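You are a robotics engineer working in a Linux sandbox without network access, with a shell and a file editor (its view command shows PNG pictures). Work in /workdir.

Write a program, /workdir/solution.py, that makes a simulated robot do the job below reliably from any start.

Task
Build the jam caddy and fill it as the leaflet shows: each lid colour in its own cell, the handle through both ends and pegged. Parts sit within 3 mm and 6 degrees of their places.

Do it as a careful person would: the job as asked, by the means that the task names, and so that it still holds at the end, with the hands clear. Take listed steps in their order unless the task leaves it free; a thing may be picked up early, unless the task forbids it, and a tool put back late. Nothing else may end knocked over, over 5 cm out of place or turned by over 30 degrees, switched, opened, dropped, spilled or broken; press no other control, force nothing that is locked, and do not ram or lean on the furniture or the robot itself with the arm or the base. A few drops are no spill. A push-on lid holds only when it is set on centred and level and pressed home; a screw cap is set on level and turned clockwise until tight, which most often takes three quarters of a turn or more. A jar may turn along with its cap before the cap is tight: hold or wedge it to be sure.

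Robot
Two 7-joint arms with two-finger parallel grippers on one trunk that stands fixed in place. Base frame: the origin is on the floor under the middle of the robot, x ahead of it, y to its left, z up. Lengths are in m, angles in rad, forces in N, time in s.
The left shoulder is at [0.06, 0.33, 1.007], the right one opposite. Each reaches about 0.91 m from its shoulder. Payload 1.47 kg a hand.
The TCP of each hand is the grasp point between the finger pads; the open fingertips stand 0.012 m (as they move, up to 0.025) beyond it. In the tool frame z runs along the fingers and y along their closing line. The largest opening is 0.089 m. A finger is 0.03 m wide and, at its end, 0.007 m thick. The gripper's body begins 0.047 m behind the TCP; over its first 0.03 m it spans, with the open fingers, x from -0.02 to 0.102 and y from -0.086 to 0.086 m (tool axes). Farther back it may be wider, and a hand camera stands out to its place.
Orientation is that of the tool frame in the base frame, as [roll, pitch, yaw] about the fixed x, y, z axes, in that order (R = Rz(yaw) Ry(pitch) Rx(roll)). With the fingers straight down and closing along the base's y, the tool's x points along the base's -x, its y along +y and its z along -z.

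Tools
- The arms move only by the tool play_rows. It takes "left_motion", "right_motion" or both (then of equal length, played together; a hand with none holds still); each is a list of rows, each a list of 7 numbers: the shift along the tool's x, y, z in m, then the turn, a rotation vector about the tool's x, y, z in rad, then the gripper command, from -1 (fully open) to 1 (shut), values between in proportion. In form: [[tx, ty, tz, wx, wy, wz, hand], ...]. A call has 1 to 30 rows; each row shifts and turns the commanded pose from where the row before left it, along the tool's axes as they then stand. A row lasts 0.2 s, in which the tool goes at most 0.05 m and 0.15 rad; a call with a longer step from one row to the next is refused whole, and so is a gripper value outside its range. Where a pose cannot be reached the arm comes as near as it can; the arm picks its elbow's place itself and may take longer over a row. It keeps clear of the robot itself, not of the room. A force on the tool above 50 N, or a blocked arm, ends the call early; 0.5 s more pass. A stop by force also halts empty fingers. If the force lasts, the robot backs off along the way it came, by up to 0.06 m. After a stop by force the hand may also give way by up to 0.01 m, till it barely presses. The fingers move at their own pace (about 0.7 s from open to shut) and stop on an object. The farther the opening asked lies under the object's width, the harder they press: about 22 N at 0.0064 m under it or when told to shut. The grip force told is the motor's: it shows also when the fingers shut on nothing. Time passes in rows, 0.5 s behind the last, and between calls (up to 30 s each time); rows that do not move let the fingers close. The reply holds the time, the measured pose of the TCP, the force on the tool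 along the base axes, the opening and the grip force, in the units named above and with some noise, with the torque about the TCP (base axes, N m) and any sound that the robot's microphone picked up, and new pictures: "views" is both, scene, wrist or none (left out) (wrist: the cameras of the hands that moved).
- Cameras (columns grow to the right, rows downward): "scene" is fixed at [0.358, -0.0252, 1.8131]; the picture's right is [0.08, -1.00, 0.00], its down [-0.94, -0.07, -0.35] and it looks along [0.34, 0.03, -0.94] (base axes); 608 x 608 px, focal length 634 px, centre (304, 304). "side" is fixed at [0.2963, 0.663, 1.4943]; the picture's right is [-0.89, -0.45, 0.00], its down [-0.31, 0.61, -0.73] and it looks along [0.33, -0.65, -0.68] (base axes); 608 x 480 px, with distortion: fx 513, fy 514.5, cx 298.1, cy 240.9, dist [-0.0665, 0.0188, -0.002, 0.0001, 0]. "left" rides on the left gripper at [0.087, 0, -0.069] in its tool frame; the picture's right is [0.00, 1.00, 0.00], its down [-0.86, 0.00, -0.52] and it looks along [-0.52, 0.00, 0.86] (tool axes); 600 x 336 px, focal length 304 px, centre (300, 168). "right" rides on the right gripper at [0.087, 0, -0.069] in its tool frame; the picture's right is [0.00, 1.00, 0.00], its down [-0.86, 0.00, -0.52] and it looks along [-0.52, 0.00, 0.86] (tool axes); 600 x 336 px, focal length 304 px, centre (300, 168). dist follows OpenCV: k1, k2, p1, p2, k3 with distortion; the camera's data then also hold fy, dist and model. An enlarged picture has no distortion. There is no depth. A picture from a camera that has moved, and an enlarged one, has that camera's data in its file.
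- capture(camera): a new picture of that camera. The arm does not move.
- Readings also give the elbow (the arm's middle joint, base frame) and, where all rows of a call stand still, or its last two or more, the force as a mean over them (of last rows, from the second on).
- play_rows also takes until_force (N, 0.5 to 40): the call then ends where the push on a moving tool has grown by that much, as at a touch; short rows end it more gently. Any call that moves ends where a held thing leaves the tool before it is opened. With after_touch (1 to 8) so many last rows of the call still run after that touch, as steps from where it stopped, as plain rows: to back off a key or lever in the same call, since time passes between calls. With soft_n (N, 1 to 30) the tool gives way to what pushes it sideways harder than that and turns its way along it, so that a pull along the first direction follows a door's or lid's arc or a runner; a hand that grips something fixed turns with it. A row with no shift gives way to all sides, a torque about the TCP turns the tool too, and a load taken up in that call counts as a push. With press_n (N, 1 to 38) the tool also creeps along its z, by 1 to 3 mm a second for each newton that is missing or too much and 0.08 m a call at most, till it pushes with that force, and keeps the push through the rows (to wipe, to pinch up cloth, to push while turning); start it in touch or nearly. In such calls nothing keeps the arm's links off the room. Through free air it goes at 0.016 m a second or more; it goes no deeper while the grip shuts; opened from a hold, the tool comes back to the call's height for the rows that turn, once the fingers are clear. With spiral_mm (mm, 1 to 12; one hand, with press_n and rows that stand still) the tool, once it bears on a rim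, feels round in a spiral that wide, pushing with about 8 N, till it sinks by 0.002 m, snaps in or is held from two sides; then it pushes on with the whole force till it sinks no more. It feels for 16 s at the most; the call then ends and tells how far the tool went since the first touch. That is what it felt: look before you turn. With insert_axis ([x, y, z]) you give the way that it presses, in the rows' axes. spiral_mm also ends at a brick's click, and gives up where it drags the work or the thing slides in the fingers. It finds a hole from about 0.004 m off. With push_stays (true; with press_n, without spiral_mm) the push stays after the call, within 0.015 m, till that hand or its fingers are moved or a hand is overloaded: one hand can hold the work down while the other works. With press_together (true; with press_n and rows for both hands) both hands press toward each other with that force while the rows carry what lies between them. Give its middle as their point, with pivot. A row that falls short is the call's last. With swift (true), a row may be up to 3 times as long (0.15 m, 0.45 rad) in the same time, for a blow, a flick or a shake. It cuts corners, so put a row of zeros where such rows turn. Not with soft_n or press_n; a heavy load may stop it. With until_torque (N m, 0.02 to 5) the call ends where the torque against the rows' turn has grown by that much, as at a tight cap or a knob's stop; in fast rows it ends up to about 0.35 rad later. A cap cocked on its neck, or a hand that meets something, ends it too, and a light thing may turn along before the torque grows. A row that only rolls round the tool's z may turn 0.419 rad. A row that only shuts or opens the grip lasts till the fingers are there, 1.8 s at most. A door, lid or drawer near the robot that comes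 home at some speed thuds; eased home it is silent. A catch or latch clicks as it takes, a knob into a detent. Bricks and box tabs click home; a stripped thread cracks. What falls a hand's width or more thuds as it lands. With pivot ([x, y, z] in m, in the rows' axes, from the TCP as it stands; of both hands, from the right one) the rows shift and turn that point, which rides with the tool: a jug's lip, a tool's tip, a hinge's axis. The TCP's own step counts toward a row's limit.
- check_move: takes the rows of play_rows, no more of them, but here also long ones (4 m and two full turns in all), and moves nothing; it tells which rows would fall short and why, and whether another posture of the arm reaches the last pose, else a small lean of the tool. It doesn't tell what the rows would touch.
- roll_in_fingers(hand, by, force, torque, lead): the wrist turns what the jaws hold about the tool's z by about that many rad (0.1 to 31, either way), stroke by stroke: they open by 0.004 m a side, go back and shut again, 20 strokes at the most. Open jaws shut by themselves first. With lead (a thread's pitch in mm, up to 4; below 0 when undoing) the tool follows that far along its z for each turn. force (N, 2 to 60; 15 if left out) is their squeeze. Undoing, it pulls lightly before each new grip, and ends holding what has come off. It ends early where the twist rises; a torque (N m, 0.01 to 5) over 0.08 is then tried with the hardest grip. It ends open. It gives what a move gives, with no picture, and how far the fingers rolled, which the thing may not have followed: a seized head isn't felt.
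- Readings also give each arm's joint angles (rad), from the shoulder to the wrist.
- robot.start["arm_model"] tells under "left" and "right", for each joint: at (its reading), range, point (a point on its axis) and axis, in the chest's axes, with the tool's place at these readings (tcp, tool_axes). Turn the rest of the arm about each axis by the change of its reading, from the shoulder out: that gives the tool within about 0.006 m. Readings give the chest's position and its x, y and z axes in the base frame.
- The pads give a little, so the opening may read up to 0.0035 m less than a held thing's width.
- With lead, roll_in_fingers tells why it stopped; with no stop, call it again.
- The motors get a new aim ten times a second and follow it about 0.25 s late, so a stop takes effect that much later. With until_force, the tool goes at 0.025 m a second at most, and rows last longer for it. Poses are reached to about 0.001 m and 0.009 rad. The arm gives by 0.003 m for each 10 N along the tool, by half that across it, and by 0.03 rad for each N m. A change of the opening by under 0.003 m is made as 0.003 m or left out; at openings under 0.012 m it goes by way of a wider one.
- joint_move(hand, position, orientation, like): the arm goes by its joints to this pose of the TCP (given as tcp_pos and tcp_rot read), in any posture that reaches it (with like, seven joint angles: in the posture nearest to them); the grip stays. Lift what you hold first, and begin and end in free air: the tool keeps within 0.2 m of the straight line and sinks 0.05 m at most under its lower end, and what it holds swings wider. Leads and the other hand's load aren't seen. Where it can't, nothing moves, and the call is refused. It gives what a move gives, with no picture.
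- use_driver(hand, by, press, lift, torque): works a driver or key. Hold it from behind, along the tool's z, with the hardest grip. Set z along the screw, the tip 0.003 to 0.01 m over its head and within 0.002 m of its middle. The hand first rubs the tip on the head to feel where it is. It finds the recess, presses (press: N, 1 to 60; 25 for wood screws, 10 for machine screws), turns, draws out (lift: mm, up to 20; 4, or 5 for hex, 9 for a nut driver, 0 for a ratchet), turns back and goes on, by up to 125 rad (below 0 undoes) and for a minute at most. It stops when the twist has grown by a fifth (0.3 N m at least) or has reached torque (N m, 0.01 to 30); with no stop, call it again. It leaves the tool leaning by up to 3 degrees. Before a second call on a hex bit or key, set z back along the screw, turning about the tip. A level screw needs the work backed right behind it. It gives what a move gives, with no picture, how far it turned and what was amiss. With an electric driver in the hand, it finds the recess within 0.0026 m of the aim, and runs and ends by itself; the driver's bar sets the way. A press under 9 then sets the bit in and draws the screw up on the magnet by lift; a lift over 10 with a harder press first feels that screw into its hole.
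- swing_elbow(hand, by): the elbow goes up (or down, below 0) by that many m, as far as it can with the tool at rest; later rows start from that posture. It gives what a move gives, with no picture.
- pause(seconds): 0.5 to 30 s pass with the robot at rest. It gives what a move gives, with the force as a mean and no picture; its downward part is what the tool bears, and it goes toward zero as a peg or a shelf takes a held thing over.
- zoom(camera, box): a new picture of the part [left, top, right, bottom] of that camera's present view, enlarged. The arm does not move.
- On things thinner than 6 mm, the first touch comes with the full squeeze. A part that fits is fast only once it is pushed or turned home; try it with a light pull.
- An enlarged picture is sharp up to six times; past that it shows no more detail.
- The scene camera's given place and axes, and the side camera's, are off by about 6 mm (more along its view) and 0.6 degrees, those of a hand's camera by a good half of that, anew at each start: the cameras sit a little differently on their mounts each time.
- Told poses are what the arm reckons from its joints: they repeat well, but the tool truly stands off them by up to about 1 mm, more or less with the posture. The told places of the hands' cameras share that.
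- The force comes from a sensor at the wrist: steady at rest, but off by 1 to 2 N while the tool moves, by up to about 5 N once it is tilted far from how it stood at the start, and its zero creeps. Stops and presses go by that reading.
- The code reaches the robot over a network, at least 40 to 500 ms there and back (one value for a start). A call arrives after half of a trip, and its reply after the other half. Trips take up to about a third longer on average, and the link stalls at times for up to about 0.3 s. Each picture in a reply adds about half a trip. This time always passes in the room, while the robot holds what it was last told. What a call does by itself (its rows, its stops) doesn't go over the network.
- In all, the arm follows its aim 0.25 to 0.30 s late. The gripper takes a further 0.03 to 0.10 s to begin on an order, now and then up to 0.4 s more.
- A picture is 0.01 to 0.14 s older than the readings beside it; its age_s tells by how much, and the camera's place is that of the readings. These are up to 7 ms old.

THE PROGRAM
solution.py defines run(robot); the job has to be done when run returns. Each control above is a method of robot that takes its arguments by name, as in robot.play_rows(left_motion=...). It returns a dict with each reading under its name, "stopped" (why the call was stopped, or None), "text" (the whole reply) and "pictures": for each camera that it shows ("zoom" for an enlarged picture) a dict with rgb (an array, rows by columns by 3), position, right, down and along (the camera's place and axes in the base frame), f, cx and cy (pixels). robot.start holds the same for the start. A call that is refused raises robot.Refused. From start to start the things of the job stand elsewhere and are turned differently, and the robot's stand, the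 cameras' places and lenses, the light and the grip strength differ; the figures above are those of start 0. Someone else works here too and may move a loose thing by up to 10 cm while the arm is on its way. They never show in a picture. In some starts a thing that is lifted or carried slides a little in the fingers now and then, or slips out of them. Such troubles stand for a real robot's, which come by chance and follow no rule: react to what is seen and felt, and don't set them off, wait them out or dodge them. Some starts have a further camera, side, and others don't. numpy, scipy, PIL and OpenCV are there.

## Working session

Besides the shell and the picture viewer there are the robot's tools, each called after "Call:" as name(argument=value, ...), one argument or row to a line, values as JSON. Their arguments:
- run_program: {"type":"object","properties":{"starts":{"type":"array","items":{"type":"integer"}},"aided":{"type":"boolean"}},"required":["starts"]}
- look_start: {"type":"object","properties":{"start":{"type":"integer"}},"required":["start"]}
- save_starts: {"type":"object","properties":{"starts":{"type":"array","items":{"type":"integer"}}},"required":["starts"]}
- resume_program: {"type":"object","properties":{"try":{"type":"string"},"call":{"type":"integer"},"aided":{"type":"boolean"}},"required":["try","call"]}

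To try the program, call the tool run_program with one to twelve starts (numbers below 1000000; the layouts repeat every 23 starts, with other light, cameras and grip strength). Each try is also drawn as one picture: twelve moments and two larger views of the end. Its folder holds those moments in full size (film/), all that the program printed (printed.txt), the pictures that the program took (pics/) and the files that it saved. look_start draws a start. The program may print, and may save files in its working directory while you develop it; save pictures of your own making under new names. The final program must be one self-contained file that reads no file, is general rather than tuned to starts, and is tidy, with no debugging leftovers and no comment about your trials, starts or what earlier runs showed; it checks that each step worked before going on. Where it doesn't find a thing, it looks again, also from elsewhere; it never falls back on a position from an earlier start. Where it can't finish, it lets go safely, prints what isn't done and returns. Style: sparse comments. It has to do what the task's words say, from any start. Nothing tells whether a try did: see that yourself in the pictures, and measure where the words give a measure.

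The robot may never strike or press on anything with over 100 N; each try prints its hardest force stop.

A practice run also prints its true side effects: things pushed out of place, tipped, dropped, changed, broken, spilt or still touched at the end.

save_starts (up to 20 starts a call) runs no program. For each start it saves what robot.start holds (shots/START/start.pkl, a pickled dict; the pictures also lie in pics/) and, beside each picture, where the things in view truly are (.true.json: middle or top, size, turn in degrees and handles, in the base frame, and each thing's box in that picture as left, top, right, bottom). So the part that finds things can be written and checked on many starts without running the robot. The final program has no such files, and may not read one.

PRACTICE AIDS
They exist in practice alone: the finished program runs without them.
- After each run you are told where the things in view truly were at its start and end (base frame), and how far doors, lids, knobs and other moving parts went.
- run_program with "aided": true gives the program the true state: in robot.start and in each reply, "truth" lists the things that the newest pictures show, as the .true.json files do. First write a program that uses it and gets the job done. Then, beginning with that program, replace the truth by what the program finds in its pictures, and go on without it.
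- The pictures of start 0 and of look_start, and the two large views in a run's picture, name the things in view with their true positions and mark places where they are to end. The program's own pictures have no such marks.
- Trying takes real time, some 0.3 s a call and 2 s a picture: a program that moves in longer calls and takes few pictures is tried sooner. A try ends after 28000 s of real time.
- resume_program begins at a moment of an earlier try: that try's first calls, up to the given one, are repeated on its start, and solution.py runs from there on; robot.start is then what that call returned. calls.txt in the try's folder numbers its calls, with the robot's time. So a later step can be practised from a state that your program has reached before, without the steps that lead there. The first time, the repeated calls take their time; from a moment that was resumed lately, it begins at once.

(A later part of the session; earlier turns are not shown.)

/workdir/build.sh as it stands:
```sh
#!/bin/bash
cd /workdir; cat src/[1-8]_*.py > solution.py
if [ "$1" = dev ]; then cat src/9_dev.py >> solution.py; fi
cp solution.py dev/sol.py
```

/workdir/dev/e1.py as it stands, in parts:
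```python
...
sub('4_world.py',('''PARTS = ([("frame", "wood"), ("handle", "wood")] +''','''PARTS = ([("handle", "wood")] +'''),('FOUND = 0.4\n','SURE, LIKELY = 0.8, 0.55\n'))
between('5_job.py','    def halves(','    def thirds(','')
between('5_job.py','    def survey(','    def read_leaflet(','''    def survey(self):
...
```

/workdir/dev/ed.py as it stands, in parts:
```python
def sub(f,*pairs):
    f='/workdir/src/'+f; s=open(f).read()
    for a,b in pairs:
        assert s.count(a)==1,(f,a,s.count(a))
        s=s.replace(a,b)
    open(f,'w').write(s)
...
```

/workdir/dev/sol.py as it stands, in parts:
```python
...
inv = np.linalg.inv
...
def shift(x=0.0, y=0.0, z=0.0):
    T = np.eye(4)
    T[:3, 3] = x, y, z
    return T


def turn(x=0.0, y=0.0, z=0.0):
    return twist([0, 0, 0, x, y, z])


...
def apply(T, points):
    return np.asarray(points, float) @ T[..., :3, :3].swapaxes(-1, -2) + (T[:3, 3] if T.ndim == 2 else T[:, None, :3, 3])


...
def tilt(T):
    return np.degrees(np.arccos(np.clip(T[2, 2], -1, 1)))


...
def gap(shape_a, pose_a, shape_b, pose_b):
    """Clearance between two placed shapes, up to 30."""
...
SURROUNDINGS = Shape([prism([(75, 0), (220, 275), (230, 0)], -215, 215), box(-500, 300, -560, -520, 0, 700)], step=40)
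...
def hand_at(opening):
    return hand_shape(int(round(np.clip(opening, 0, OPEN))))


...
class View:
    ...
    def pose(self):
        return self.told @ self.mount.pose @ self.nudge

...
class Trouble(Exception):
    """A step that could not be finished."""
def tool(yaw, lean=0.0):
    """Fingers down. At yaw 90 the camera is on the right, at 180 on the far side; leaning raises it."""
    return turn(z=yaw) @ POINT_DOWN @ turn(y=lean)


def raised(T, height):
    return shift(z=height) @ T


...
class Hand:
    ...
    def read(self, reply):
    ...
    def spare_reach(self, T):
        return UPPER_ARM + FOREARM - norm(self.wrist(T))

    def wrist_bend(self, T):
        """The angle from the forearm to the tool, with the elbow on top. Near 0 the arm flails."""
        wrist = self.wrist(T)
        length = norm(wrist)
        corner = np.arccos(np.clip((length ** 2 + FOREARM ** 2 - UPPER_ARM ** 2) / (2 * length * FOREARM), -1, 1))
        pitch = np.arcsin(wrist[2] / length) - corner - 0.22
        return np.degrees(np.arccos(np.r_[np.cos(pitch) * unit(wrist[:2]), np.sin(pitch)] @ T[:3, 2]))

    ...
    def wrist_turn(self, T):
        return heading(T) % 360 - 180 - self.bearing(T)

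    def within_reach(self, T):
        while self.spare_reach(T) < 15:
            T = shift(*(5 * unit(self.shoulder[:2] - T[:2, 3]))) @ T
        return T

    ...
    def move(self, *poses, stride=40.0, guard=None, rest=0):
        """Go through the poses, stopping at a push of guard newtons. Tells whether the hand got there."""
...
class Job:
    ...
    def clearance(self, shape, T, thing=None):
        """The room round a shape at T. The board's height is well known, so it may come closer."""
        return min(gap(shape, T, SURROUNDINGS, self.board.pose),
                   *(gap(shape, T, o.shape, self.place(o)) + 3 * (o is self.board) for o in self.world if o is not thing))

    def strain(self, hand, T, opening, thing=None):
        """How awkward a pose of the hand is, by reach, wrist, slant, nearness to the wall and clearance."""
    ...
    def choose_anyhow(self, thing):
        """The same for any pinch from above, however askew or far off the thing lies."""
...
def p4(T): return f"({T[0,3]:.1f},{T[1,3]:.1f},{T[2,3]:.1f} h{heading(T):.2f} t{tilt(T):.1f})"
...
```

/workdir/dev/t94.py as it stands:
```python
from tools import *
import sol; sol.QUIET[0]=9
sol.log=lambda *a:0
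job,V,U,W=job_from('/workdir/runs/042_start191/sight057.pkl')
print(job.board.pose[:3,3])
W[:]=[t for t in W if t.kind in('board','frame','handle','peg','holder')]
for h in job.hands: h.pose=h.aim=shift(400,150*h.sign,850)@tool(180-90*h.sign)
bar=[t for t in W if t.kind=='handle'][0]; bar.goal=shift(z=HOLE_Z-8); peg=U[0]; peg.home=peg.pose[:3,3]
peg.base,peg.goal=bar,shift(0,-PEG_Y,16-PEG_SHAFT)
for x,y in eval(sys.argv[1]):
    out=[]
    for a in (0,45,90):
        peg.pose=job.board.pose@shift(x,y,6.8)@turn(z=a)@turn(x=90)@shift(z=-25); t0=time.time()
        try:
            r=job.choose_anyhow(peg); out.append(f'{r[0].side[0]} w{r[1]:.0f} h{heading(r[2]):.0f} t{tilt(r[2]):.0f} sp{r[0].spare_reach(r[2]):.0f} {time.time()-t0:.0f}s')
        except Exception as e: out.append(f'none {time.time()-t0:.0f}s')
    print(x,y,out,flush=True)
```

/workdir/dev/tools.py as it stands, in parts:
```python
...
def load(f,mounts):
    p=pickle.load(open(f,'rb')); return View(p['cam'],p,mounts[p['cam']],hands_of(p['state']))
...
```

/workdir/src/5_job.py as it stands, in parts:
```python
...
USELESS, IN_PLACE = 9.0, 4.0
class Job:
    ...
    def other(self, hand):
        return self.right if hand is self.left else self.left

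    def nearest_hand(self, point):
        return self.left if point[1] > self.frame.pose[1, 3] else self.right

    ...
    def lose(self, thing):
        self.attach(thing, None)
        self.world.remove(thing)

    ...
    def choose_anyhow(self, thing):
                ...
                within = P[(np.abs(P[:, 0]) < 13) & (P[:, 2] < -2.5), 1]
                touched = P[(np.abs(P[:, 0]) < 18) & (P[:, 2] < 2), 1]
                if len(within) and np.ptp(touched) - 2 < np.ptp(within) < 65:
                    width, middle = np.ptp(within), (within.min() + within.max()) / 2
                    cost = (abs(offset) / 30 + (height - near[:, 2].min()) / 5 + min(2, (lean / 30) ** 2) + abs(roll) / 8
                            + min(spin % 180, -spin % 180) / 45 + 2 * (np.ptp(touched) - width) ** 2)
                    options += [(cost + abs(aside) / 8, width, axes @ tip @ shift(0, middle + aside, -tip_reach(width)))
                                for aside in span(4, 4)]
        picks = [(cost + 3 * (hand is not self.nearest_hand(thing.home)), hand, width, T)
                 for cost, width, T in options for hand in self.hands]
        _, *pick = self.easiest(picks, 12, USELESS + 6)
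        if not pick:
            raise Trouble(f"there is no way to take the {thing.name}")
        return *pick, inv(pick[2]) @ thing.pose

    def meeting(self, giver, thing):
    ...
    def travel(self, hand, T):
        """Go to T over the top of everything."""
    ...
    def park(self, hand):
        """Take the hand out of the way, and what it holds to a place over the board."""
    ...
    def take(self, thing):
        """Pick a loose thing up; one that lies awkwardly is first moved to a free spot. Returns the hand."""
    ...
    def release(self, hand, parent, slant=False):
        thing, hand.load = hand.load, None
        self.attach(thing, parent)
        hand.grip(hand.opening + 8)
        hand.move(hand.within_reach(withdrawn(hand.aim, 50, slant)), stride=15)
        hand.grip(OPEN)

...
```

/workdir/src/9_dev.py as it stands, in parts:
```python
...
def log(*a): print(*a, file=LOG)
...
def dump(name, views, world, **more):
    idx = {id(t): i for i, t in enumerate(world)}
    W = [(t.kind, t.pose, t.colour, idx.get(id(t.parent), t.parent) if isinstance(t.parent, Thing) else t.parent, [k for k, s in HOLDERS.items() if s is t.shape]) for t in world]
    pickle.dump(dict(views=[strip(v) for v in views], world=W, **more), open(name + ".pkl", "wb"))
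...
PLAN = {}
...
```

```bash
cd /workdir/dev; cat > t95.py <<'EOF'
exec(open('t94.py').read().split('for x,y in eval')[0])
def easiest(picks,play,limit,thing=None):
    rows=[]
    for cost,hand,w,T in picks:
        if tilt(T)<130 and hand.spare_reach(T)>5: rows.append((cost+job.strain(hand,T,w+play),cost,hand,w,T))
    rows.sort(key=lambda r:r[0]); print(len(picks),len(rows))
    for tot,cost,hand,w,T in rows[:5]:
        print(f'tot {tot:.1f} pref {cost:.1f} {hand.side} w{w:.0f} {p4(T)} sp{hand.spare_reach(T):.0f} bend{hand.wrist_bend(T):.0f} turn{hand.wrist_turn(T):.0f} clear {job.clearance(hand_at(w+play),T):.1f} sur {gap(hand_at(w+play),T,SURROUNDINGS,job.board.pose):.1f}')
    return (0,)
job.easiest=easiest
for x,y,a in eval(sys.argv[1]):
    peg.pose=job.board.pose@shift(x,y,6.8)@turn(z=a)@turn(x=90)@shift(z=-25)
    try: job.choose_anyhow(peg)
    except Trouble: pass
EOF
python3 t95.py "[(66,-90,0),(66,-90,45),(120,300,0),(66,0,0)]"
```

```text
[800.5  -38.94 731.  ]
7260 92
tot 17.3 pref 8.5 right w40 (849.9,-126.3,758.3 h163.00 t126.0) sp39 bend29 turn-41 clear 2.0 sur 2.4
tot 18.4 pref 8.0 right w40 (851.1,-122.5,758.3 h163.00 t126.0) sp37 bend29 turn-41 clear 1.5 sur 1.5
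tot 22.0 pref 8.5 right w40 (852.2,-118.7,758.3 h163.00 t126.0) sp35 bend29 turn-41 clear 0.6 sur 0.6
tot 22.8 pref 8.0 right w40 (853.7,-121.8,758.3 h178.00 t126.0) sp47 bend18 turn-22 clear 2.0 sur 5.8
tot 23.5 pref 7.7 right w41 (852.7,-127.6,758.3 h163.00 t126.0) sp37 bend29 turn-40 clear -0.1 sur -0.1
7260 94
tot 21.0 pref 10.6 right w7 (840.0,-110.2,759.1 h148.00 t126.0) sp15 bend46 turn-60 clear 3.8 sur 11.9
tot 21.4 pref 11.4 right w6 (837.7,-108.3,759.1 h148.00 t126.0) sp16 bend46 turn-60 clear 3.9 sur 14.2
tot 23.2 pref 11.1 right w7 (837.9,-113.6,759.1 h148.00 t126.0) sp18 bend46 turn-60 clear 2.1 sur 12.7
tot 23.3 pref 11.9 right w7 (842.3,-112.2,759.1 h148.00 t126.0) sp14 bend46 turn-60 clear 3.4 sur 9.8
tot 24.0 pref 7.8 right w41 (860.0,-135.7,758.3 h-122.00 t126.0) sp10 bend43 turn56 clear -15.9 sur -15.9
7140 26
tot 35.0 pref 5.5 left w40 (917.5,261.5,758.3 h163.00 t126.0) sp10 bend11 turn-16 clear 2.0 sur 30.0
tot 36.3 pref 5.0 left w40 (918.6,265.4,758.3 h163.00 t126.0) sp9 bend11 turn-16 clear 5.0 sur 30.0
tot 39.1 pref 5.5 left w40 (919.8,269.2,758.3 h163.00 t126.0) sp8 bend11 turn-17 clear 1.4 sur 30.0
tot 42.4 pref 4.7 left w41 (920.3,260.3,758.3 h163.00 t126.0) sp7 bend11 turn-16 clear 2.2 sur 30.0
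tot 44.9 pref 4.2 left w41 (921.5,264.1,758.3 h163.00 t126.0) sp6 bend11 turn-16 clear 5.1 sur 30.0
7260 50
tot 20.0 pref 7.4 right w40 (853.7,-35.8,758.3 h178.00 t126.0) sp19 bend20 turn-29 clear 5.0 sur 8.5
tot 20.8 pref 7.5 right w40 (856.7,-35.9,758.3 h178.00 t126.0) sp16 bend20 turn-29 clear 5.0 sur 5.8
tot 22.9 pref 7.0 right w21 (857.2,-55.5,759.1 h43.00 t126.0) sp21 bend22 turn-149 clear -4.4 sur -4.4
tot 23.2 pref 7.5 right w21 (854.4,-52.6,759.1 h43.00 t126.0) sp23 bend22 turn-149 clear -2.0 sur -2.0
tot 23.7 pref 7.5 right w21 (859.9,-58.4,759.1 h43.00 t126.0) sp19 bend22 turn-149 clear -6.9 sur -6.9
```

```bash
cd /workdir; cat dev/mkdrops.py; python3 -c "
import json;d=json.load(open('dev/drops.023.json'));print({k:v['drop'] for k,v in d['plans'].items()})"; grep -A28 "set_in peg" runs/043_start197/log.txt | head -30 | cut -c1-110
```

```text
"""mkdrops.py 'start:part@row,part@row/skip,skip' ...   parts: 0,1 slats 2 long 3,4 short 5-10 jars 11 handle 12,13 pegs"""
import sys,json,pickle,glob,os
keys={}
for f in glob.glob('/workdir/shots/*/start.pkl'):
    s=pickle.load(open(f,'rb')); keys[f.split('/')[-2]]=list(s['left_tcp_pos'])+list(s['right_tcp_pos'])
plans={}
for a in sys.argv[1:]:
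    n,r=a.split(':'); d,_,sk=r.partition('/')
    skip=[]
    for x in filter(None,sk.split(',')):
        lo,_,hi=x.partition('-'); skip+=range(int(lo),int(hi or lo)+1)
    plans[n]=dict(drop={x.split('@')[0]:int(x.split('@')[1]) for x in d.split(',') if '@' in x},skip=skip,shove={x.split('>')[0]:[float(v) for v in x.split('>')[1].split('_')] for x in d.split(',') if '>' in x})
json.dump(dict(keys=keys,plans=plans),open('/workdir/dev/drops.json','w'))
print(len(keys),len({tuple(v) for v in keys.values()}))
{'23': {'0': 8, '5': 2, '12': 4}, '24': {'1': 14, '6': 6, '13': 9}, '25': {'2': 12, '7': 9, '11': 4}, '26': {'3': 10, '8': 3, '12': 7}, '27': {'4': 13, '9': 7, '13': 12}, '28': {'2': 6, '10': 10, '11': 8}, '29': {'3': 16, '5': 8, '13': 2}, '30': {'0': 13, '6': 11, '12': 2}, '31': {'4': 7, '8': 12, '13': 6}, '32': {'2': 15, '9': 2, '12': 9}, '33': {'1': 5, '7': 4, '13': 14}, '34': {'3': 4, '10': 5, '11': 12}}
set_in peg [call 111, 457s]
choose peg [call 111, 457s]
   -> left 14.0 (587.6,138.6,782.6 h106.00 t160.0) slant False held [  -0.93   -0.     53.56 -116.4   116.4   
  #112 play_ r (605.9,-76.5,978.5 h89.58 t157.4) w88.8 F[-0.8  0.8  1.5] sp123 j7 1.7 ey-273   
  #113 play_ r (605.3,-73.4,981.0 h83.49 t156.3) w88.8 F[-0.6  0.3  2.2] sp134 j7 1.7 ey-274   
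  #114 play_ l (578.9,128.7,921.2 h136.70 t165.9) w88.8 F[-0.3 -0.3  0.5] sp199 j7 -0.5 ey302   
  #115 play_ l (587.6,139.6,856.8 h106.02 t159.9) w88.8 F[-0.1 -0.4  0.8] sp202 j7 -1.3 ey313   
 sight40 peg r30 True 0.96 0.98 (592.9,121.5,732.0 h1.00 t0.0) moved 0.6
  #117 play_ l (587.5,138.4,856.8 h106.02 t159.9) w30.0 F[-0.21 -0.39  0.84] sp202 j7 -1.3 ey313   
  #118 play_ l (588.1,136.6,818.4 h106.02 t159.9) w30.0 F[ 0.5 -0.3  0.5] sp205 j7 -1.3 ey311   
 sight41 peg r0 True 0.96 0.98 (593.0,121.3,732.0 h1.00 t0.0) moved 0.1
  #120 play_ l (587.6,137.1,783.3 h106.02 t159.9) w30.0 F[0.1 0.1 0.7] sp207 j7 -1.4 ey311 6  
  #121 play_ l (587.5,137.2,783.5 h106.02 t159.9) w13.9 F[-0.14 -0.18  0.91] sp207 j7 -1.4 ey311   
  #122 play_ l (587.6,137.5,808.1 h106.02 t160.0) w13.9 F[-0.1 -0.1  0.6] sp206 j7 -1.3 ey312 12  
  #123 play_ l (587.6,138.3,857.9 h106.02 t160.0) w13.9 F[-0.1 -0.1  0.6] sp201 j7 -1.3 ey313   
seat left peg [call 123, 500s]
  #124 play_ l (604.2,64.2,935.0 h164.96 t159.7) w13.9 F[-0.5  0.   0.7] sp179 j7 0.3 ey277   
  #125 play_ l (604.3,64.3,935.2 h164.96 t159.7) w13.9 F[-0.48  0.07  0.76] sp179 j7 0.3 ey277   
 fit12 frame 0.92/1202.0 d[ 0.03 -0.03  0.08  0.    0.    0.02] nudge 0.06 0.52 0.13
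 settle peg 0.84 0.99 d[ 0.03  1.62  0.04  0.96 -0.04 -0.01]
 fit13 frame 0.92/1203.5 d[ 0.09 -0.02  0.02  0.    0.   -0.02] handle 0.97/466.6970562748477 d[-0.02 -0.04  0
  #129 play_ l (606.8,64.7,929.5 h164.97 t159.2) w13.9 F[-0.3  0.1  0.8] sp181 j7 0.3 ey276   
  #130 play_ l (607.2,64.8,910.4 h164.93 t159.2) w13.9 F[-0.4 -0.1  0.7] sp186 j7 0.3 ey273 5  
line_up left peg [call 130, 524s]
 fit14 frame 0.91/1145.5 d[-0.15 -0.05  0.09  0.   -0.    0.14] nudge 0.09 0.61 0.09
 fit15 frame 0.91/1144.5 d[ 0.09 -0.02  0.01  0.    0.   -0.02] handle 0.95/443.09852813742384 d[-0.01  0.01  
  #134 play_ l (607.0,65.2,910.3 h164.97 t159.9) w13.9 F[-0.5 -0.1  0.6] sp183 j7 0.3 ey273 5  
   lined [ 0.25 -0.35  1.1  -0.16  0.08  0.05]
ease left [call 134, 534s]
--
```

```bash
cd /workdir; cat > /tmp/e.py <<'EOF'
import sys; sys.path.insert(0,'/workdir/dev')
from ed import *
sub('5_job.py',
('''        picks = [(cost + 3 * (hand is not self.nearest_hand(thing.home)), hand, width, T)
                 for cost, width, T in options for hand in self.hands]
        _, *pick = self.easiest(picks, 12, USELESS + 6)
        if not pick:
            raise Trouble(f"there is no way to take the {thing.name}")
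        return *pick, inv(pick[2]) @ thing.pose
''','''        for choosiness in (1, 0.2):
            picks = [(choosiness * (cost + 3 * (hand is not self.nearest_hand(thing.home))), hand, width, T)
                     for cost, width, T in options for hand in self.hands]
            _, *pick = self.easiest(picks, 12, USELESS + 6)
            if pick:
                return *pick, inv(pick[2]) @ thing.pose
        raise Trouble(f"there is no way to take the {thing.name}")
'''))
EOF
python3 /tmp/e.py; cat >> src/9_dev.py <<'EOF'

# ---- plan "far": {part: [x, y, yaw]} lays that part down near the leaflet
_fetch7 = Job.fetch
def fetch7(self, thing):
    i = str(self.parts.index(thing))
    if i in PLAN.get("far", {}):
        x, y, yaw = PLAN["far"].pop(i); hand = self.take(thing); self.park(self.other(hand))
        S = tool(yaw, 46); P = apply(S @ thing.pose, thing.shape.corners)
        T = hand.within_reach(shift(*apply(self.board.pose, (x, y, 0))) @ shift(*-P.mean(0)[:2], -P[:, 2].min()) @ S)
        self.travel(hand, hand.within_reach(raised(T, 40))); hand.move(raised(T, 1), guard=4); self.release(hand, None); self.lose(thing)
        log("FAR", p4(thing.pose)); raise Trouble("laid down far")
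    return _fetch7(self, thing)
Job.fetch = fetch7
EOF
./build.sh dev; rm dev/options.json; cd dev; python3 t94.py "[(66,-90),(66,0),(120,300),(100,-260)]"; python3 mkdrops.py 210:12@2,13@6/0-10 211:12@4,13@9/0-10 212:12@7,13@1/0-10 213:12@9,13@12/0-10 214:12@1,13@4/0-10 216:12@5,13@14/0-10 217:12@11,13@3/0-10 218:12@3,13@8/0-10 219:12@6/0-10 220:12@8/0-10 221:12@2/0-10 222:12@10/0-10; python3 - <<'EOF'
import json
d=json.load(open('drops.json'))
for n,f in {'219':[55,120,165],'220':[50,60,150],'221':[58,180,200],'222':[45,90,135]}.items(): d['plans'][n]['far']={'13':f}
json.dump(d,open('drops.json','w'))
EOF
cd ..; sync
```

```text
[800.5  -38.94 731.  ]
66 -90 ['r w40 h178 t140 sp32 3s', 'r w6 h148 t126 sp16 3s', 'r w13 h178 t140 sp36 2s']
66 0 ['r w40 h178 t126 sp19 3s', 'none 2s', 'r w6 h178 t140 sp19 2s']
120 300 ['none 2s', 'l w6 h148 t126 sp13 2s', 'l w6 h178 t140 sp13 2s']
100 -260 ['r w20 h-152 t126 sp41 3s', 'r w40 h-152 t140 sp24 2s', 'r w19 h-152 t140 sp14 2s']
52 52
```

Call:
run_program(
  starts=[210,211,212,213,214,216,217,218,219,220,221,222],
  aided=true,
)

```text
start 210: the program ran to its end; ended at 1079 s after 639 calls; force stops 0; side effects: none; picture: runs/044_start210/film.png
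truly, at the start (base frame, m): caddy frame middle [0.745, -0.028, 0.795], turned -92.0 degrees; side slat middle [0.606, 0.277, 0.748], turned -92.0 degrees; side slat middle [0.661, 0.275, 0.748], turned -92.0 degrees; long divider middle [0.719, 0.273, 0.748], turned -92.0 degrees; short divider middle [0.78, 0.341, 0.748], turned -92.0 degrees; short divider middle [0.775, 0.196, 0.748], turned -92.0 degrees; strawberry jam jar middle [0.675, -0.321, 0.76], turned -117.0 degrees; apricot jam jar middle [0.587, -0.403, 0.76], turned -100.0 degrees; plum jam jar middle [0.678, -0.236, 0.76], turned -83.0 degrees; gooseberry jam jar middle [0.59, -0.318, 0.76], turned -116.0 degrees; blueberry jam jar middle [0.672, -0.406, 0.76], turned -99.0 degrees; lemon jam jar middle [0.593, -0.233, 0.76], turned -82.0 degrees; handle bar middle [0.755, -0.318, 0.749], turned -92.0 degrees; peg middle [0.606, 0.137, 0.752], turned -92.0 degrees; peg middle [0.676, 0.135, 0.752], turned -92.0 degrees
truly, at the end (base frame, m): caddy frame middle [0.635, -0.013, 0.795], turned -91.0 degrees; side slat middle [0.694, -0.014, 0.756], turned -91.0 degrees; side slat middle [0.576, -0.013, 0.756], turned -91.0 degrees; long divider middle [0.634, -0.014, 0.756], turned -91.0 degrees; short divider middle [0.634, 0.013, 0.756], turned 179.0 degrees; short divider middle [0.634, -0.042, 0.756], turned -1.0 degrees; strawberry jam jar middle [0.604, 0.043, 0.768], turned -117.0 degrees; apricot jam jar middle [0.603, -0.014, 0.768], turned -70.0 degrees; plum jam jar middle [0.604, -0.067, 0.768], turned -82.0 degrees; gooseberry jam jar middle [0.666, 0.042, 0.768], turned -100.0 degrees; blueberry jam jar middle [0.666, -0.013, 0.768], turned 57.0 degrees; lemon jam jar middle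 [0.665, -0.068, 0.768], turned -81.0 degrees; handle bar middle [0.635, -0.013, 0.838], turned 89.0 degrees; peg middle [0.636, 0.088, 0.844], turned -105.0 degrees; peg middle [0.634, -0.115, 0.844], turned -103.0 degrees; cream work board middle [0.805, -0.03, 0.738], turned -92.0 degrees
Trying again: the green jar has slipped from the fingers.
The caddy is built and filled.

start 211: the program ran to its end; ended at 1280 s after 685 calls; force stops 0; side effects: none; picture: runs/044_start211/film.png
truly, at the start (base frame, m): caddy frame middle [0.731, -0.01, 0.795], turned -92.0 degrees; side slat middle [0.589, 0.294, 0.748], turned -92.0 degrees; side slat middle [0.644, 0.293, 0.748], turned -92.0 degrees; long divider middle [0.702, 0.291, 0.748], turned -92.0 degrees; short divider middle [0.763, 0.359, 0.748], turned -92.0 degrees; short divider middle [0.759, 0.214, 0.748], turned -92.0 degrees; strawberry jam jar middle [0.663, -0.303, 0.76], turned -117.0 degrees; apricot jam jar middle [0.576, -0.386, 0.76], turned -100.0 degrees; plum jam jar middle [0.665, -0.218, 0.76], turned -83.0 degrees; gooseberry jam jar middle [0.578, -0.301, 0.76], turned -116.0 degrees; blueberry jam jar middle [0.661, -0.388, 0.76], turned -99.0 degrees; lemon jam jar middle [0.58, -0.216, 0.76], turned -82.0 degrees; handle bar middle [0.743, -0.3, 0.749], turned -92.0 degrees; peg middle [0.59, 0.154, 0.752], turned -92.0 degrees; peg middle [0.66, 0.152, 0.752], turned -92.0 degrees
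truly, at the end (base frame, m): caddy frame middle [0.611, -0.008, 0.795], turned -91.0 degrees; side slat middle [0.671, -0.008, 0.756], turned -91.0 degrees; side slat middle [0.552, -0.008, 0.756], turned -90.0 degrees; long divider middle [0.611, -0.008, 0.756], turned -90.0 degrees; short divider middle [0.611, 0.02, 0.756], turned 180.0 degrees; short divider middle [0.611, -0.035, 0.756], turned -1.0 degrees; strawberry jam jar middle [0.581, 0.048, 0.768], turned -115.0 degrees; apricot jam jar middle [0.58, -0.008, 0.768], turned -75.0 degrees; plum jam jar middle [0.58, -0.063, 0.768], turned -84.0 degrees; gooseberry jam jar middle [0.643, 0.048, 0.768], turned -97.0 degrees; blueberry jam jar middle [0.643, -0.007, 0.768], turned 56.0 degrees; lemon jam jar middle [0.642, -0.062, 0.768], turned -82.0 degrees; handle bar middle [0.611, -0.009, 0.838], turned -91.0 degrees; peg middle [0.612, 0.093, 0.844], turned -104.0 degrees; peg middle [0.61, -0.111, 0.844], turned -167.0 degrees; cream work board middle [0.791, -0.012, 0.738], turned -92.0 degrees
Trying again: the slat has slipped from the fingers.
The caddy is built and filled.

start 212: the program ran to its end; ended at 1517 s after 852 calls; force stops 0; side effects: none; picture: runs/044_start212/film.png
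truly, at the start (base frame, m): caddy frame middle [0.724, -0.042, 0.795], turned -93.0 degrees; side slat middle [0.587, 0.264, 0.748], turned -93.0 degrees; side slat middle [0.642, 0.262, 0.748], turned -93.0 degrees; long divider middle [0.7, 0.259, 0.748], turned -93.0 degrees; short divider middle [0.763, 0.326, 0.748], turned -93.0 degrees; short divider middle [0.756, 0.181, 0.748], turned -93.0 degrees; strawberry jam jar middle [0.65, -0.334, 0.76], turned -118.0 degrees; apricot jam jar middle [0.562, -0.415, 0.76], turned -101.0 degrees; plum jam jar middle [0.654, -0.249, 0.76], turned -84.0 degrees; gooseberry jam jar middle [0.565, -0.33, 0.76], turned -117.0 degrees; blueberry jam jar middle [0.646, -0.419, 0.76], turned -100.0 degrees; lemon jam jar middle [0.569, -0.245, 0.76], turned -83.0 degrees; handle bar middle [0.73, -0.333, 0.749], turned -93.0 degrees; peg middle [0.586, 0.124, 0.752], turned -93.0 degrees; peg middle [0.656, 0.121, 0.752], turned -93.0 degrees; cream work board middle [0.784, -0.045, 0.738], turned -93.0 degrees
truly, at the end (base frame, m): caddy frame middle [0.604, -0.032, 0.795], turned -90.0 degrees; side slat middle [0.663, -0.032, 0.756], turned -90.0 degrees; side slat middle [0.545, -0.032, 0.756], turned -90.0 degrees; long divider middle [0.604, -0.032, 0.756], turned -90.0 degrees; short divider middle [0.604, -0.005, 0.756], turned -180.0 degrees; short divider middle [0.605, -0.06, 0.756], turned 0.0 degrees; strawberry jam jar middle [0.573, 0.024, 0.768], turned -115.0 degrees; apricot jam jar middle [0.574, -0.032, 0.768], turned -74.0 degrees; plum jam jar middle [0.574, -0.087, 0.768], turned -80.0 degrees; gooseberry jam jar middle [0.635, 0.023, 0.768], turned 18.0 degrees; blueberry jam jar middle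 [0.634, -0.031, 0.768], turned 67.0 degrees; lemon jam jar middle [0.636, -0.086, 0.768], turned -80.0 degrees; handle bar middle [0.604, -0.032, 0.838], turned 90.0 degrees; peg middle [0.604, 0.07, 0.844], turned -105.0 degrees; peg middle [0.605, -0.134, 0.844], turned -107.0 degrees; cream work board middle [0.784, -0.045, 0.738], turned -93.0 degrees
Trying again: the frame does not match its pictures.
Trying again: the long divider has slipped from the fingers.
Trying again: the long divider is not the right way up.
Trying again: the long divider does not pass to the other hand.
Trying again: the green jar has slipped from the fingers.
Trying again: the peg has slipped from the fingers.
The caddy is built and filled.

start 213: the program ran to its end; ended at 945 s after 621 calls; force stops 0; side effects: none; picture: runs/044_start213/film.png
truly, at the start (base frame, m): caddy frame middle [0.742, 0.017, 0.795], turned -89.0 degrees; side slat middle [0.589, 0.316, 0.748], turned -89.0 degrees; side slat middle [0.644, 0.316, 0.748], turned -89.0 degrees; long divider middle [0.702, 0.317, 0.748], turned -89.0 degrees; short divider middle [0.76, 0.387, 0.748], turned -89.0 degrees; short divider middle [0.762, 0.242, 0.748], turned -89.0 degrees; strawberry jam jar middle [0.685, -0.278, 0.76], turned -114.0 degrees; apricot jam jar middle [0.601, -0.364, 0.76], turned -97.0 degrees; plum jam jar middle [0.684, -0.193, 0.76], turned -80.0 degrees; gooseberry jam jar middle [0.6, -0.279, 0.76], turned -113.0 degrees; blueberry jam jar middle [0.686, -0.363, 0.76], turned -96.0 degrees; lemon jam jar middle [0.599, -0.194, 0.76], turned -79.0 degrees; handle bar middle [0.765, -0.273, 0.749], turned -89.0 degrees; peg middle [0.595, 0.176, 0.752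], turned -89.0 degrees; peg middle [0.665, 0.176, 0.752], turned -89.0 degrees; scrap tin middle [0.715, 0.71, 0.734], turned -90.0 degrees
truly, at the end (base frame, m): caddy frame middle [0.627, 0.013, 0.795], turned -90.0 degrees; side slat middle [0.686, 0.014, 0.756], turned -90.0 degrees; side slat middle [0.568, 0.012, 0.756], turned -90.0 degrees; long divider middle [0.627, 0.013, 0.756], turned -90.0 degrees; short divider middle [0.627, -0.015, 0.756], turned -180.0 degrees; short divider middle [0.627, 0.04, 0.756], turned 0.0 degrees; strawberry jam jar middle [0.596, 0.069, 0.768], turned -116.0 degrees; apricot jam jar middle [0.597, 0.013, 0.768], turned -72.0 degrees; plum jam jar middle [0.597, -0.043, 0.768], turned -99.0 degrees; gooseberry jam jar middle [0.658, 0.069, 0.768], turned -99.0 degrees; blueberry jam jar middle [0.659, 0.013, 0.768], turned -98.0 degrees; lemon jam jar middle [0.66, -0.042, 0.768], turned -80.0 degrees; handle bar middle [0.627, 0.013, 0.838], turned -89.0 degrees; peg middle [0.626, 0.114, 0.844], turned -102.0 degrees; peg middle [0.629, -0.089, 0.844], turned 164.0 degrees; cream work board middle [0.802, 0.018, 0.738], turned -89.0 degrees
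The caddy is built and filled.

start 214: the program ran to its end; ended at 1362 s after 696 calls; force stops 0; side effects: none; picture: runs/044_start214/film.png
truly, at the start (base frame, m): caddy frame middle [0.737, -0.038, 0.795], turned -92.0 degrees; side slat middle [0.597, 0.267, 0.748], turned -92.0 degrees; side slat middle [0.652, 0.265, 0.748], turned -92.0 degrees; long divider middle [0.71, 0.263, 0.748], turned -92.0 degrees; short divider middle [0.772, 0.331, 0.748], turned -92.0 degrees; short divider middle [0.767, 0.186, 0.748], turned -92.0 degrees; strawberry jam jar middle [0.667, -0.331, 0.76], turned -117.0 degrees; apricot jam jar middle [0.579, -0.413, 0.76], turned -100.0 degrees; plum jam jar middle [0.67, -0.246, 0.76], turned -83.0 degrees; gooseberry jam jar middle [0.582, -0.328, 0.76], turned -116.0 degrees; blueberry jam jar middle [0.664, -0.416, 0.76], turned -99.0 degrees; lemon jam jar middle [0.585, -0.243, 0.76], turned -82.0 degrees; handle bar middle [0.747, -0.329, 0.749], turned -92.0 degrees; peg middle [0.597, 0.127, 0.752], turned -92.0 degrees; peg middle [0.667, 0.124, 0.752], turned -92.0 degrees
truly, at the end (base frame, m): caddy frame middle [0.618, -0.042, 0.795], turned -90.0 degrees; side slat middle [0.677, -0.043, 0.756], turned -90.0 degrees; side slat middle [0.559, -0.042, 0.756], turned -90.0 degrees; long divider middle [0.618, -0.043, 0.756], turned -90.0 degrees; short divider middle [0.618, -0.015, 0.756], turned -180.0 degrees; short divider middle [0.618, -0.07, 0.756], turned -3.0 degrees; strawberry jam jar middle [0.588, 0.014, 0.768], turned -116.0 degrees; apricot jam jar middle [0.588, -0.042, 0.768], turned -82.0 degrees; plum jam jar middle [0.587, -0.096, 0.768], turned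 -80.0 degrees; gooseberry jam jar middle [0.649, 0.014, 0.768], turned -101.0 degrees; blueberry jam jar middle [0.649, -0.043, 0.768], turned -1.0 degrees; lemon jam jar middle [0.649, -0.098, 0.768], turned -80.0 degrees; handle bar middle [0.618, -0.043, 0.838], turned 90.0 degrees; peg middle [0.618, 0.058, 0.844], turned -101.0 degrees; peg middle [0.618, -0.144, 0.844], turned -119.0 degrees; cream work board middle [0.797, -0.04, 0.738], turned -92.0 degrees
Trying again: the blue jar has slipped from the fingers.
The caddy is built and filled.

start 216: the program ran to its end; ended at 1112 s after 621 calls; force stops 0; side effects: none; picture: runs/044_start216/film.png
truly, at the start (base frame, m): caddy frame middle [0.743, -0.07, 0.795], turned -93.0 degrees; side slat middle [0.607, 0.236, 0.748], turned -93.0 degrees; side slat middle [0.662, 0.234, 0.748], turned -93.0 degrees; long divider middle [0.72, 0.231, 0.748], turned -93.0 degrees; short divider middle [0.782, 0.298, 0.748], turned -93.0 degrees; short divider middle [0.776, 0.154, 0.748], turned -93.0 degrees; strawberry jam jar middle [0.67, -0.362, 0.76], turned -118.0 degrees; apricot jam jar middle [0.581, -0.443, 0.76], turned -101.0 degrees; plum jam jar middle [0.674, -0.277, 0.76], turned -84.0 degrees; gooseberry jam jar middle [0.585, -0.358, 0.76], turned -117.0 degrees; blueberry jam jar middle [0.666, -0.447, 0.76], turned -100.0 degrees; lemon jam jar middle [0.589, -0.273, 0.76], turned -83.0 degrees; handle bar middle [0.75, -0.361, 0.749], turned -93.0 degrees; peg middle [0.606, 0.096, 0.752], turned -93.0 degrees; peg middle [0.676, 0.093, 0.752], turned -93.0 degrees; cream work board middle [0.803, -0.073, 0.738], turned -93.0 degrees
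truly, at the end (base frame, m): caddy frame middle [0.614, -0.064, 0.795], turned -91.0 degrees; side slat middle [0.673, -0.064, 0.756], turned -91.0 degrees; side slat middle [0.555, -0.063, 0.756], turned -90.0 degrees; long divider middle [0.614, -0.064, 0.756], turned -91.0 degrees; short divider middle [0.615, -0.036, 0.756], turned 179.0 degrees; short divider middle [0.614, -0.092, 0.756], turned 0.0 degrees; strawberry jam jar middle [0.584, -0.008, 0.768], turned -116.0 degrees; apricot jam jar middle [0.584, -0.063, 0.768], turned -68.0 degrees; plum jam jar middle [0.584, -0.119, 0.768], turned -82.0 degrees; gooseberry jam jar middle [0.647, -0.008, 0.768], turned -85.0 degrees; blueberry jam jar middle [0.645, -0.063, 0.768], turned 64.0 degrees; lemon jam jar middle [0.645, -0.12, 0.768], turned -110.0 degrees; handle bar middle [0.614, -0.064, 0.838], turned 89.0 degrees; peg middle [0.615, 0.038, 0.844], turned -102.0 degrees; peg middle [0.613, -0.166, 0.844], turned -119.0 degrees; cream work board middle [0.803, -0.073, 0.738], turned -93.0 degrees
The caddy is built and filled.

start 217: the program ran to its end; ended at 940 s after 615 calls; force stops 0; side effects: none; picture: runs/044_start217/film.png
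truly, at the start (base frame, m): caddy frame middle [0.731, -0.041, 0.795], turned -88.0 degrees; side slat middle [0.571, 0.254, 0.748], turned -88.0 degrees; side slat middle [0.626, 0.255, 0.748], turned -88.0 degrees; long divider middle [0.684, 0.257, 0.748], turned -88.0 degrees; short divider middle [0.74, 0.329, 0.748], turned -88.0 degrees; short divider middle [0.745, 0.184, 0.748], turned -88.0 degrees; strawberry jam jar middle [0.681, -0.338, 0.76], turned -113.0 degrees; apricot jam jar middle [0.599, -0.426, 0.76], turned -96.0 degrees; plum jam jar middle [0.678, -0.253, 0.76], turned -79.0 degrees; gooseberry jam jar middle [0.596, -0.341, 0.76], turned -112.0 degrees; blueberry jam jar middle [0.684, -0.423, 0.76], turned -95.0 degrees; lemon jam jar middle [0.593, -0.256, 0.76], turned -78.0 degrees; handle bar middle [0.761, -0.33, 0.749], turned -88.0 degrees; peg middle [0.581, 0.114, 0.752], turned -88.0 degrees; peg middle [0.651, 0.116, 0.752], turned -88.0 degrees
truly, at the end (base frame, m): caddy frame middle [0.615, -0.048, 0.795], turned -90.0 degrees; side slat middle [0.674, -0.048, 0.756], turned -90.0 degrees; side slat middle [0.556, -0.049, 0.756], turned -90.0 degrees; long divider middle [0.615, -0.049, 0.756], turned -90.0 degrees; short divider middle [0.615, -0.076, 0.756], turned 0.0 degrees; short divider middle [0.615, -0.021, 0.756], turned 1.0 degrees; strawberry jam jar middle [0.583, 0.007, 0.768], turned -114.0 degrees; apricot jam jar middle [0.585, -0.049, 0.768], turned -66.0 degrees; plum jam jar middle [0.584, -0.103, 0.768], turned -81.0 degrees; gooseberry jam jar middle [0.645, 0.008, 0.768], turned -84.0 degrees; blueberry jam jar middle [0.645, -0.047, 0.768], turned 66.0 degrees; lemon jam jar middle [0.646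, -0.104, 0.768], turned -80.0 degrees; handle bar middle [0.614, -0.05, 0.838], turned 90.0 degrees; peg middle [0.614, 0.052, 0.844], turned -89.0 degrees; peg middle [0.614, -0.151, 0.844], turned -103.0 degrees; cream work board middle [0.791, -0.039, 0.738], turned -88.0 degrees
The caddy is built and filled.

start 218: the program ran to its end; ended at 1093 s after 606 calls; force stops 0; side effects: none; picture: runs/044_start218/film.png
truly, at the start (base frame, m): caddy frame middle [0.721, -0.025, 0.795], turned -92.0 degrees; side slat middle [0.583, 0.281, 0.748], turned -92.0 degrees; side slat middle [0.638, 0.278, 0.748], turned -92.0 degrees; long divider middle [0.696, 0.276, 0.748], turned -92.0 degrees; short divider middle [0.757, 0.344, 0.748], turned -92.0 degrees; short divider middle [0.752, 0.199, 0.748], turned -92.0 degrees; strawberry jam jar middle [0.65, -0.317, 0.76], turned -117.0 degrees; apricot jam jar middle [0.562, -0.399, 0.76], turned -100.0 degrees; plum jam jar middle [0.653, -0.233, 0.76], turned -83.0 degrees; gooseberry jam jar middle [0.565, -0.314, 0.76], turned -116.0 degrees; blueberry jam jar middle [0.646, -0.402, 0.76], turned -99.0 degrees; lemon jam jar middle [0.568, -0.229, 0.76], turned -82.0 degrees; handle bar middle [0.73, -0.316, 0.749], turned -92.0 degrees; peg middle [0.582, 0.141, 0.752], turned -92.0 degrees; peg middle [0.652, 0.138, 0.752], turned -92.0 degrees; cream work board middle [0.781, -0.027, 0.738], turned -92.0 degrees
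truly, at the end (base frame, m): caddy frame middle [0.603, -0.014, 0.795], turned -90.0 degrees; side slat middle [0.662, -0.015, 0.756], turned -90.0 degrees; side slat middle [0.545, -0.014, 0.756], turned -90.0 degrees; long divider middle [0.604, -0.015, 0.756], turned -90.0 degrees; short divider middle [0.604, 0.013, 0.756], turned -180.0 degrees; short divider middle [0.604, -0.043, 0.756], turned -1.0 degrees; strawberry jam jar middle [0.574, 0.041, 0.768], turned -115.0 degrees; apricot jam jar middle [0.572, -0.014, 0.768], turned 20.0 degrees; plum jam jar middle [0.573, -0.069, 0.768], turned -82.0 degrees; gooseberry jam jar middle [0.634, 0.041, 0.768], turned -98.0 degrees; blueberry jam jar middle [0.634, -0.016, 0.768], turned 7.0 degrees; lemon jam jar middle [0.634, -0.069, 0.768], turned -80.0 degrees; handle bar middle [0.603, -0.014, 0.838], turned 90.0 degrees; peg middle [0.603, 0.088, 0.844], turned -104.0 degrees; peg middle [0.604, -0.115, 0.844], turned 179.0 degrees; cream work board middle [0.781, -0.027, 0.738], turned -92.0 degrees
The caddy is built and filled.

start 219: the program ran to its end; ended at 1856 s after 949 calls; force stops 1, the hardest at 50 N; side effects: none; picture: runs/044_start219/film.png
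truly, at the start (base frame, m): caddy frame middle [0.734, -0.024, 0.795], turned -91.0 degrees; side slat middle [0.591, 0.279, 0.748], turned -91.0 degrees; side slat middle [0.646, 0.278, 0.748], turned -91.0 degrees; long divider middle [0.704, 0.277, 0.748], turned -91.0 degrees; short divider middle [0.764, 0.346, 0.748], turned -91.0 degrees; short divider middle [0.761, 0.201, 0.748], turned -91.0 degrees; strawberry jam jar middle [0.668, -0.317, 0.76], turned -116.0 degrees; apricot jam jar middle [0.581, -0.401, 0.76], turned -99.0 degrees; plum jam jar middle [0.67, -0.232, 0.76], turned -82.0 degrees; gooseberry jam jar middle [0.583, -0.316, 0.76], turned -115.0 degrees; blueberry jam jar middle [0.666, -0.402, 0.76], turned -98.0 degrees; lemon jam jar middle [0.585, -0.231, 0.76], turned -81.0 degrees; handle bar middle [0.748, -0.314, 0.749], turned -91.0 degrees; peg middle [0.593, 0.139, 0.752], turned -91.0 degrees; peg middle [0.663, 0.138, 0.752], turned -91.0 degrees
truly, at the end (base frame, m): caddy frame middle [0.625, -0.016, 0.795], turned -90.0 degrees; side slat middle [0.684, -0.016, 0.756], turned -90.0 degrees; side slat middle [0.566, -0.015, 0.756], turned -90.0 degrees; long divider middle [0.625, -0.016, 0.756], turned -90.0 degrees; short divider middle [0.625, 0.011, 0.756], turned -180.0 degrees; short divider middle [0.625, -0.044, 0.756], turned 0.0 degrees; strawberry jam jar middle [0.594, 0.041, 0.768], turned -116.0 degrees; apricot jam jar middle [0.594, -0.015, 0.768], turned -68.0 degrees; plum jam jar middle [0.595, -0.071, 0.768], turned -80.0 degrees; gooseberry jam jar middle [0.656, 0.04, 0.768], turned 51.0 degrees; blueberry jam jar middle [0.655, -0.015, 0.768], turned 54.0 degrees; lemon jam jar middle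 [0.656, -0.07, 0.768], turned -79.0 degrees; handle bar middle [0.625, -0.016, 0.838], turned 90.0 degrees; peg middle [0.625, 0.085, 0.844], turned -104.0 degrees; peg middle [0.625, -0.118, 0.844], turned -124.0 degrees; cream work board middle [0.799, -0.026, 0.738], turned -92.0 degrees
Trying again: the slat has slipped from the fingers.
Trying again: the slat is not to be seen.
Trying again: the left arm has met something.
Trying again: the slat is not to be seen.
Trying again: the slat is not to be seen.
The caddy is built and filled.

start 220: the program ran to its end; ended at 1003 s after 623 calls; force stops 0; side effects: none; picture: runs/044_start220/film.png
truly, at the start (base frame, m): caddy frame middle [0.741, -0.035, 0.795], turned -89.0 degrees; side slat middle [0.585, 0.262, 0.748], turned -89.0 degrees; side slat middle [0.64, 0.263, 0.748], turned -89.0 degrees; long divider middle [0.698, 0.264, 0.748], turned -89.0 degrees; short divider middle [0.756, 0.335, 0.748], turned -89.0 degrees; short divider middle [0.759, 0.19, 0.748], turned -89.0 degrees; strawberry jam jar middle [0.687, -0.331, 0.76], turned -114.0 degrees; apricot jam jar middle [0.604, -0.418, 0.76], turned -97.0 degrees; plum jam jar middle [0.686, -0.246, 0.76], turned -80.0 degrees; gooseberry jam jar middle [0.602, -0.333, 0.76], turned -113.0 degrees; blueberry jam jar middle [0.689, -0.416, 0.76], turned -96.0 degrees; lemon jam jar middle [0.601, -0.248, 0.76], turned -79.0 degrees; handle bar middle [0.767, -0.325, 0.749], turned -89.0 degrees; peg middle [0.593, 0.122, 0.752], turned -89.0 degrees; peg middle [0.663, 0.123, 0.752], turned -89.0 degrees
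truly, at the end (base frame, m): caddy frame middle [0.614, -0.044, 0.795], turned -90.0 degrees; side slat middle [0.673, -0.043, 0.756], turned -90.0 degrees; side slat middle [0.555, -0.043, 0.756], turned -90.0 degrees; long divider middle [0.614, -0.044, 0.756], turned -90.0 degrees; short divider middle [0.613, -0.072, 0.756], turned 0.0 degrees; short divider middle [0.614, -0.017, 0.756], turned 0.0 degrees; strawberry jam jar middle [0.583, 0.011, 0.768], turned -114.0 degrees; apricot jam jar middle [0.583, -0.043, 0.768], turned -67.0 degrees; plum jam jar middle [0.583, -0.098, 0.768], turned -82.0 degrees; gooseberry jam jar middle [0.646, 0.011, 0.768], turned -98.0 degrees; blueberry jam jar middle [0.644, -0.044, 0.768], turned 58.0 degrees; lemon jam jar middle [0.645, -0.099, 0.768], turned -76.0 degrees; handle bar middle [0.614, -0.046, 0.838], turned 90.0 degrees; peg middle [0.614, 0.056, 0.845], turned -107.0 degrees; peg middle [0.613, -0.148, 0.844], turned -117.0 degrees; cream work board middle [0.801, -0.034, 0.738], turned -89.0 degrees
The caddy is built and filled.

start 221: the program ran to its end; ended at 967 s after 659 calls; force stops 0; side effects: none; picture: runs/044_start221/film.png
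truly, at the start (base frame, m): caddy frame middle [0.738, -0.065, 0.795], turned -87.0 degrees; side slat middle [0.572, 0.227, 0.748], turned -87.0 degrees; side slat middle [0.627, 0.23, 0.748], turned -87.0 degrees; long divider middle [0.685, 0.233, 0.748], turned -87.0 degrees; short divider middle [0.74, 0.306, 0.748], turned -87.0 degrees; short divider middle [0.748, 0.161, 0.748], turned -87.0 degrees; strawberry jam jar middle [0.695, -0.362, 0.76], turned -112.0 degrees; apricot jam jar middle [0.615, -0.452, 0.76], turned -95.0 degrees; plum jam jar middle [0.69, -0.278, 0.76], turned -78.0 degrees; gooseberry jam jar middle [0.61, -0.367, 0.76], turned -111.0 degrees; blueberry jam jar middle [0.699, -0.447, 0.76], turned -94.0 degrees; lemon jam jar middle [0.605, -0.282, 0.76], turned -77.0 degrees; handle bar middle [0.774, -0.353, 0.749], turned -87.0 degrees; peg middle [0.585, 0.087, 0.752], turned -87.0 degrees; peg middle [0.654, 0.091, 0.752], turned -87.0 degrees
truly, at the end (base frame, m): caddy frame middle [0.62, -0.072, 0.795], turned -90.0 degrees; side slat middle [0.68, -0.072, 0.756], turned -90.0 degrees; side slat middle [0.561, -0.072, 0.756], turned -90.0 degrees; long divider middle [0.62, -0.072, 0.756], turned -90.0 degrees; short divider middle [0.62, -0.1, 0.756], turned 0.0 degrees; short divider middle [0.62, -0.044, 0.756], turned 0.0 degrees; strawberry jam jar middle [0.59, -0.016, 0.768], turned -116.0 degrees; apricot jam jar middle [0.591, -0.071, 0.768], turned -67.0 degrees; plum jam jar middle [0.59, -0.127, 0.768], turned -81.0 degrees; gooseberry jam jar middle [0.651, -0.015, 0.768], turned -85.0 degrees; blueberry jam jar middle [0.651, -0.071, 0.768], turned 68.0 degrees; lemon jam jar middle [0.651, -0.127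, 0.768], turned -79.0 degrees; handle bar middle [0.62, -0.072, 0.838], turned 90.0 degrees; peg middle [0.621, 0.029, 0.844], turned -90.0 degrees; peg middle [0.619, -0.174, 0.844], turned -102.0 degrees; cream work board middle [0.798, -0.061, 0.738], turned -87.0 degrees
The caddy is built and filled.

start 222: the program ran to its end; ended at 910 s after 616 calls; force stops 0; side effects: none; picture: runs/044_start222/film.png
truly, at the start (base frame, m): caddy frame middle [0.734, 0.021, 0.795], turned -91.0 degrees; side slat middle [0.589, 0.323, 0.748], turned -91.0 degrees; side slat middle [0.644, 0.322, 0.748], turned -91.0 degrees; long divider middle [0.702, 0.321, 0.748], turned -91.0 degrees; short divider middle [0.762, 0.39, 0.748], turned -91.0 degrees; short divider middle [0.76, 0.245, 0.748], turned -91.0 degrees; strawberry jam jar middle [0.669, -0.273, 0.76], turned -116.0 degrees; apricot jam jar middle [0.582, -0.357, 0.76], turned -99.0 degrees; plum jam jar middle [0.67, -0.188, 0.76], turned -82.0 degrees; gooseberry jam jar middle [0.584, -0.272, 0.76], turned -115.0 degrees; blueberry jam jar middle [0.667, -0.358, 0.76], turned -98.0 degrees; lemon jam jar middle [0.585, -0.187, 0.76], turned -81.0 degrees; handle bar middle [0.749, -0.27, 0.749], turned -91.0 degrees; peg middle [0.591, 0.183, 0.752], turned -91.0 degrees; peg middle [0.661, 0.182, 0.752], turned -91.0 degrees; scrap tin middle [0.715, 0.71, 0.734], turned -90.0 degrees
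truly, at the end (base frame, m): caddy frame middle [0.613, 0.02, 0.795], turned -90.0 degrees; side slat middle [0.672, 0.02, 0.756], turned -90.0 degrees; side slat middle [0.553, 0.019, 0.756], turned -90.0 degrees; long divider middle [0.612, 0.02, 0.756], turned -90.0 degrees; short divider middle [0.612, 0.047, 0.756], turned -180.0 degrees; short divider middle [0.612, -0.008, 0.756], turned 0.0 degrees; strawberry jam jar middle [0.582, 0.076, 0.768], turned -113.0 degrees; apricot jam jar middle [0.582, 0.021, 0.768], turned -82.0 degrees; plum jam jar middle [0.583, -0.034, 0.768], turned -81.0 degrees; gooseberry jam jar middle [0.643, 0.076, 0.768], turned -98.0 degrees; blueberry jam jar middle [0.644, 0.02, 0.768], turned 52.0 degrees; lemon jam jar middle [0.645, -0.035, 0.768], turned -79.0 degrees; handle bar middle [0.613, 0.019, 0.838], turned -90.0 degrees; peg middle [0.613, 0.12, 0.844], turned -103.0 degrees; peg middle [0.614, -0.083, 0.844], turned -165.0 degrees; cream work board middle [0.793, 0.02, 0.738], turned -91.0 degrees
The caddy is built and filled.
```

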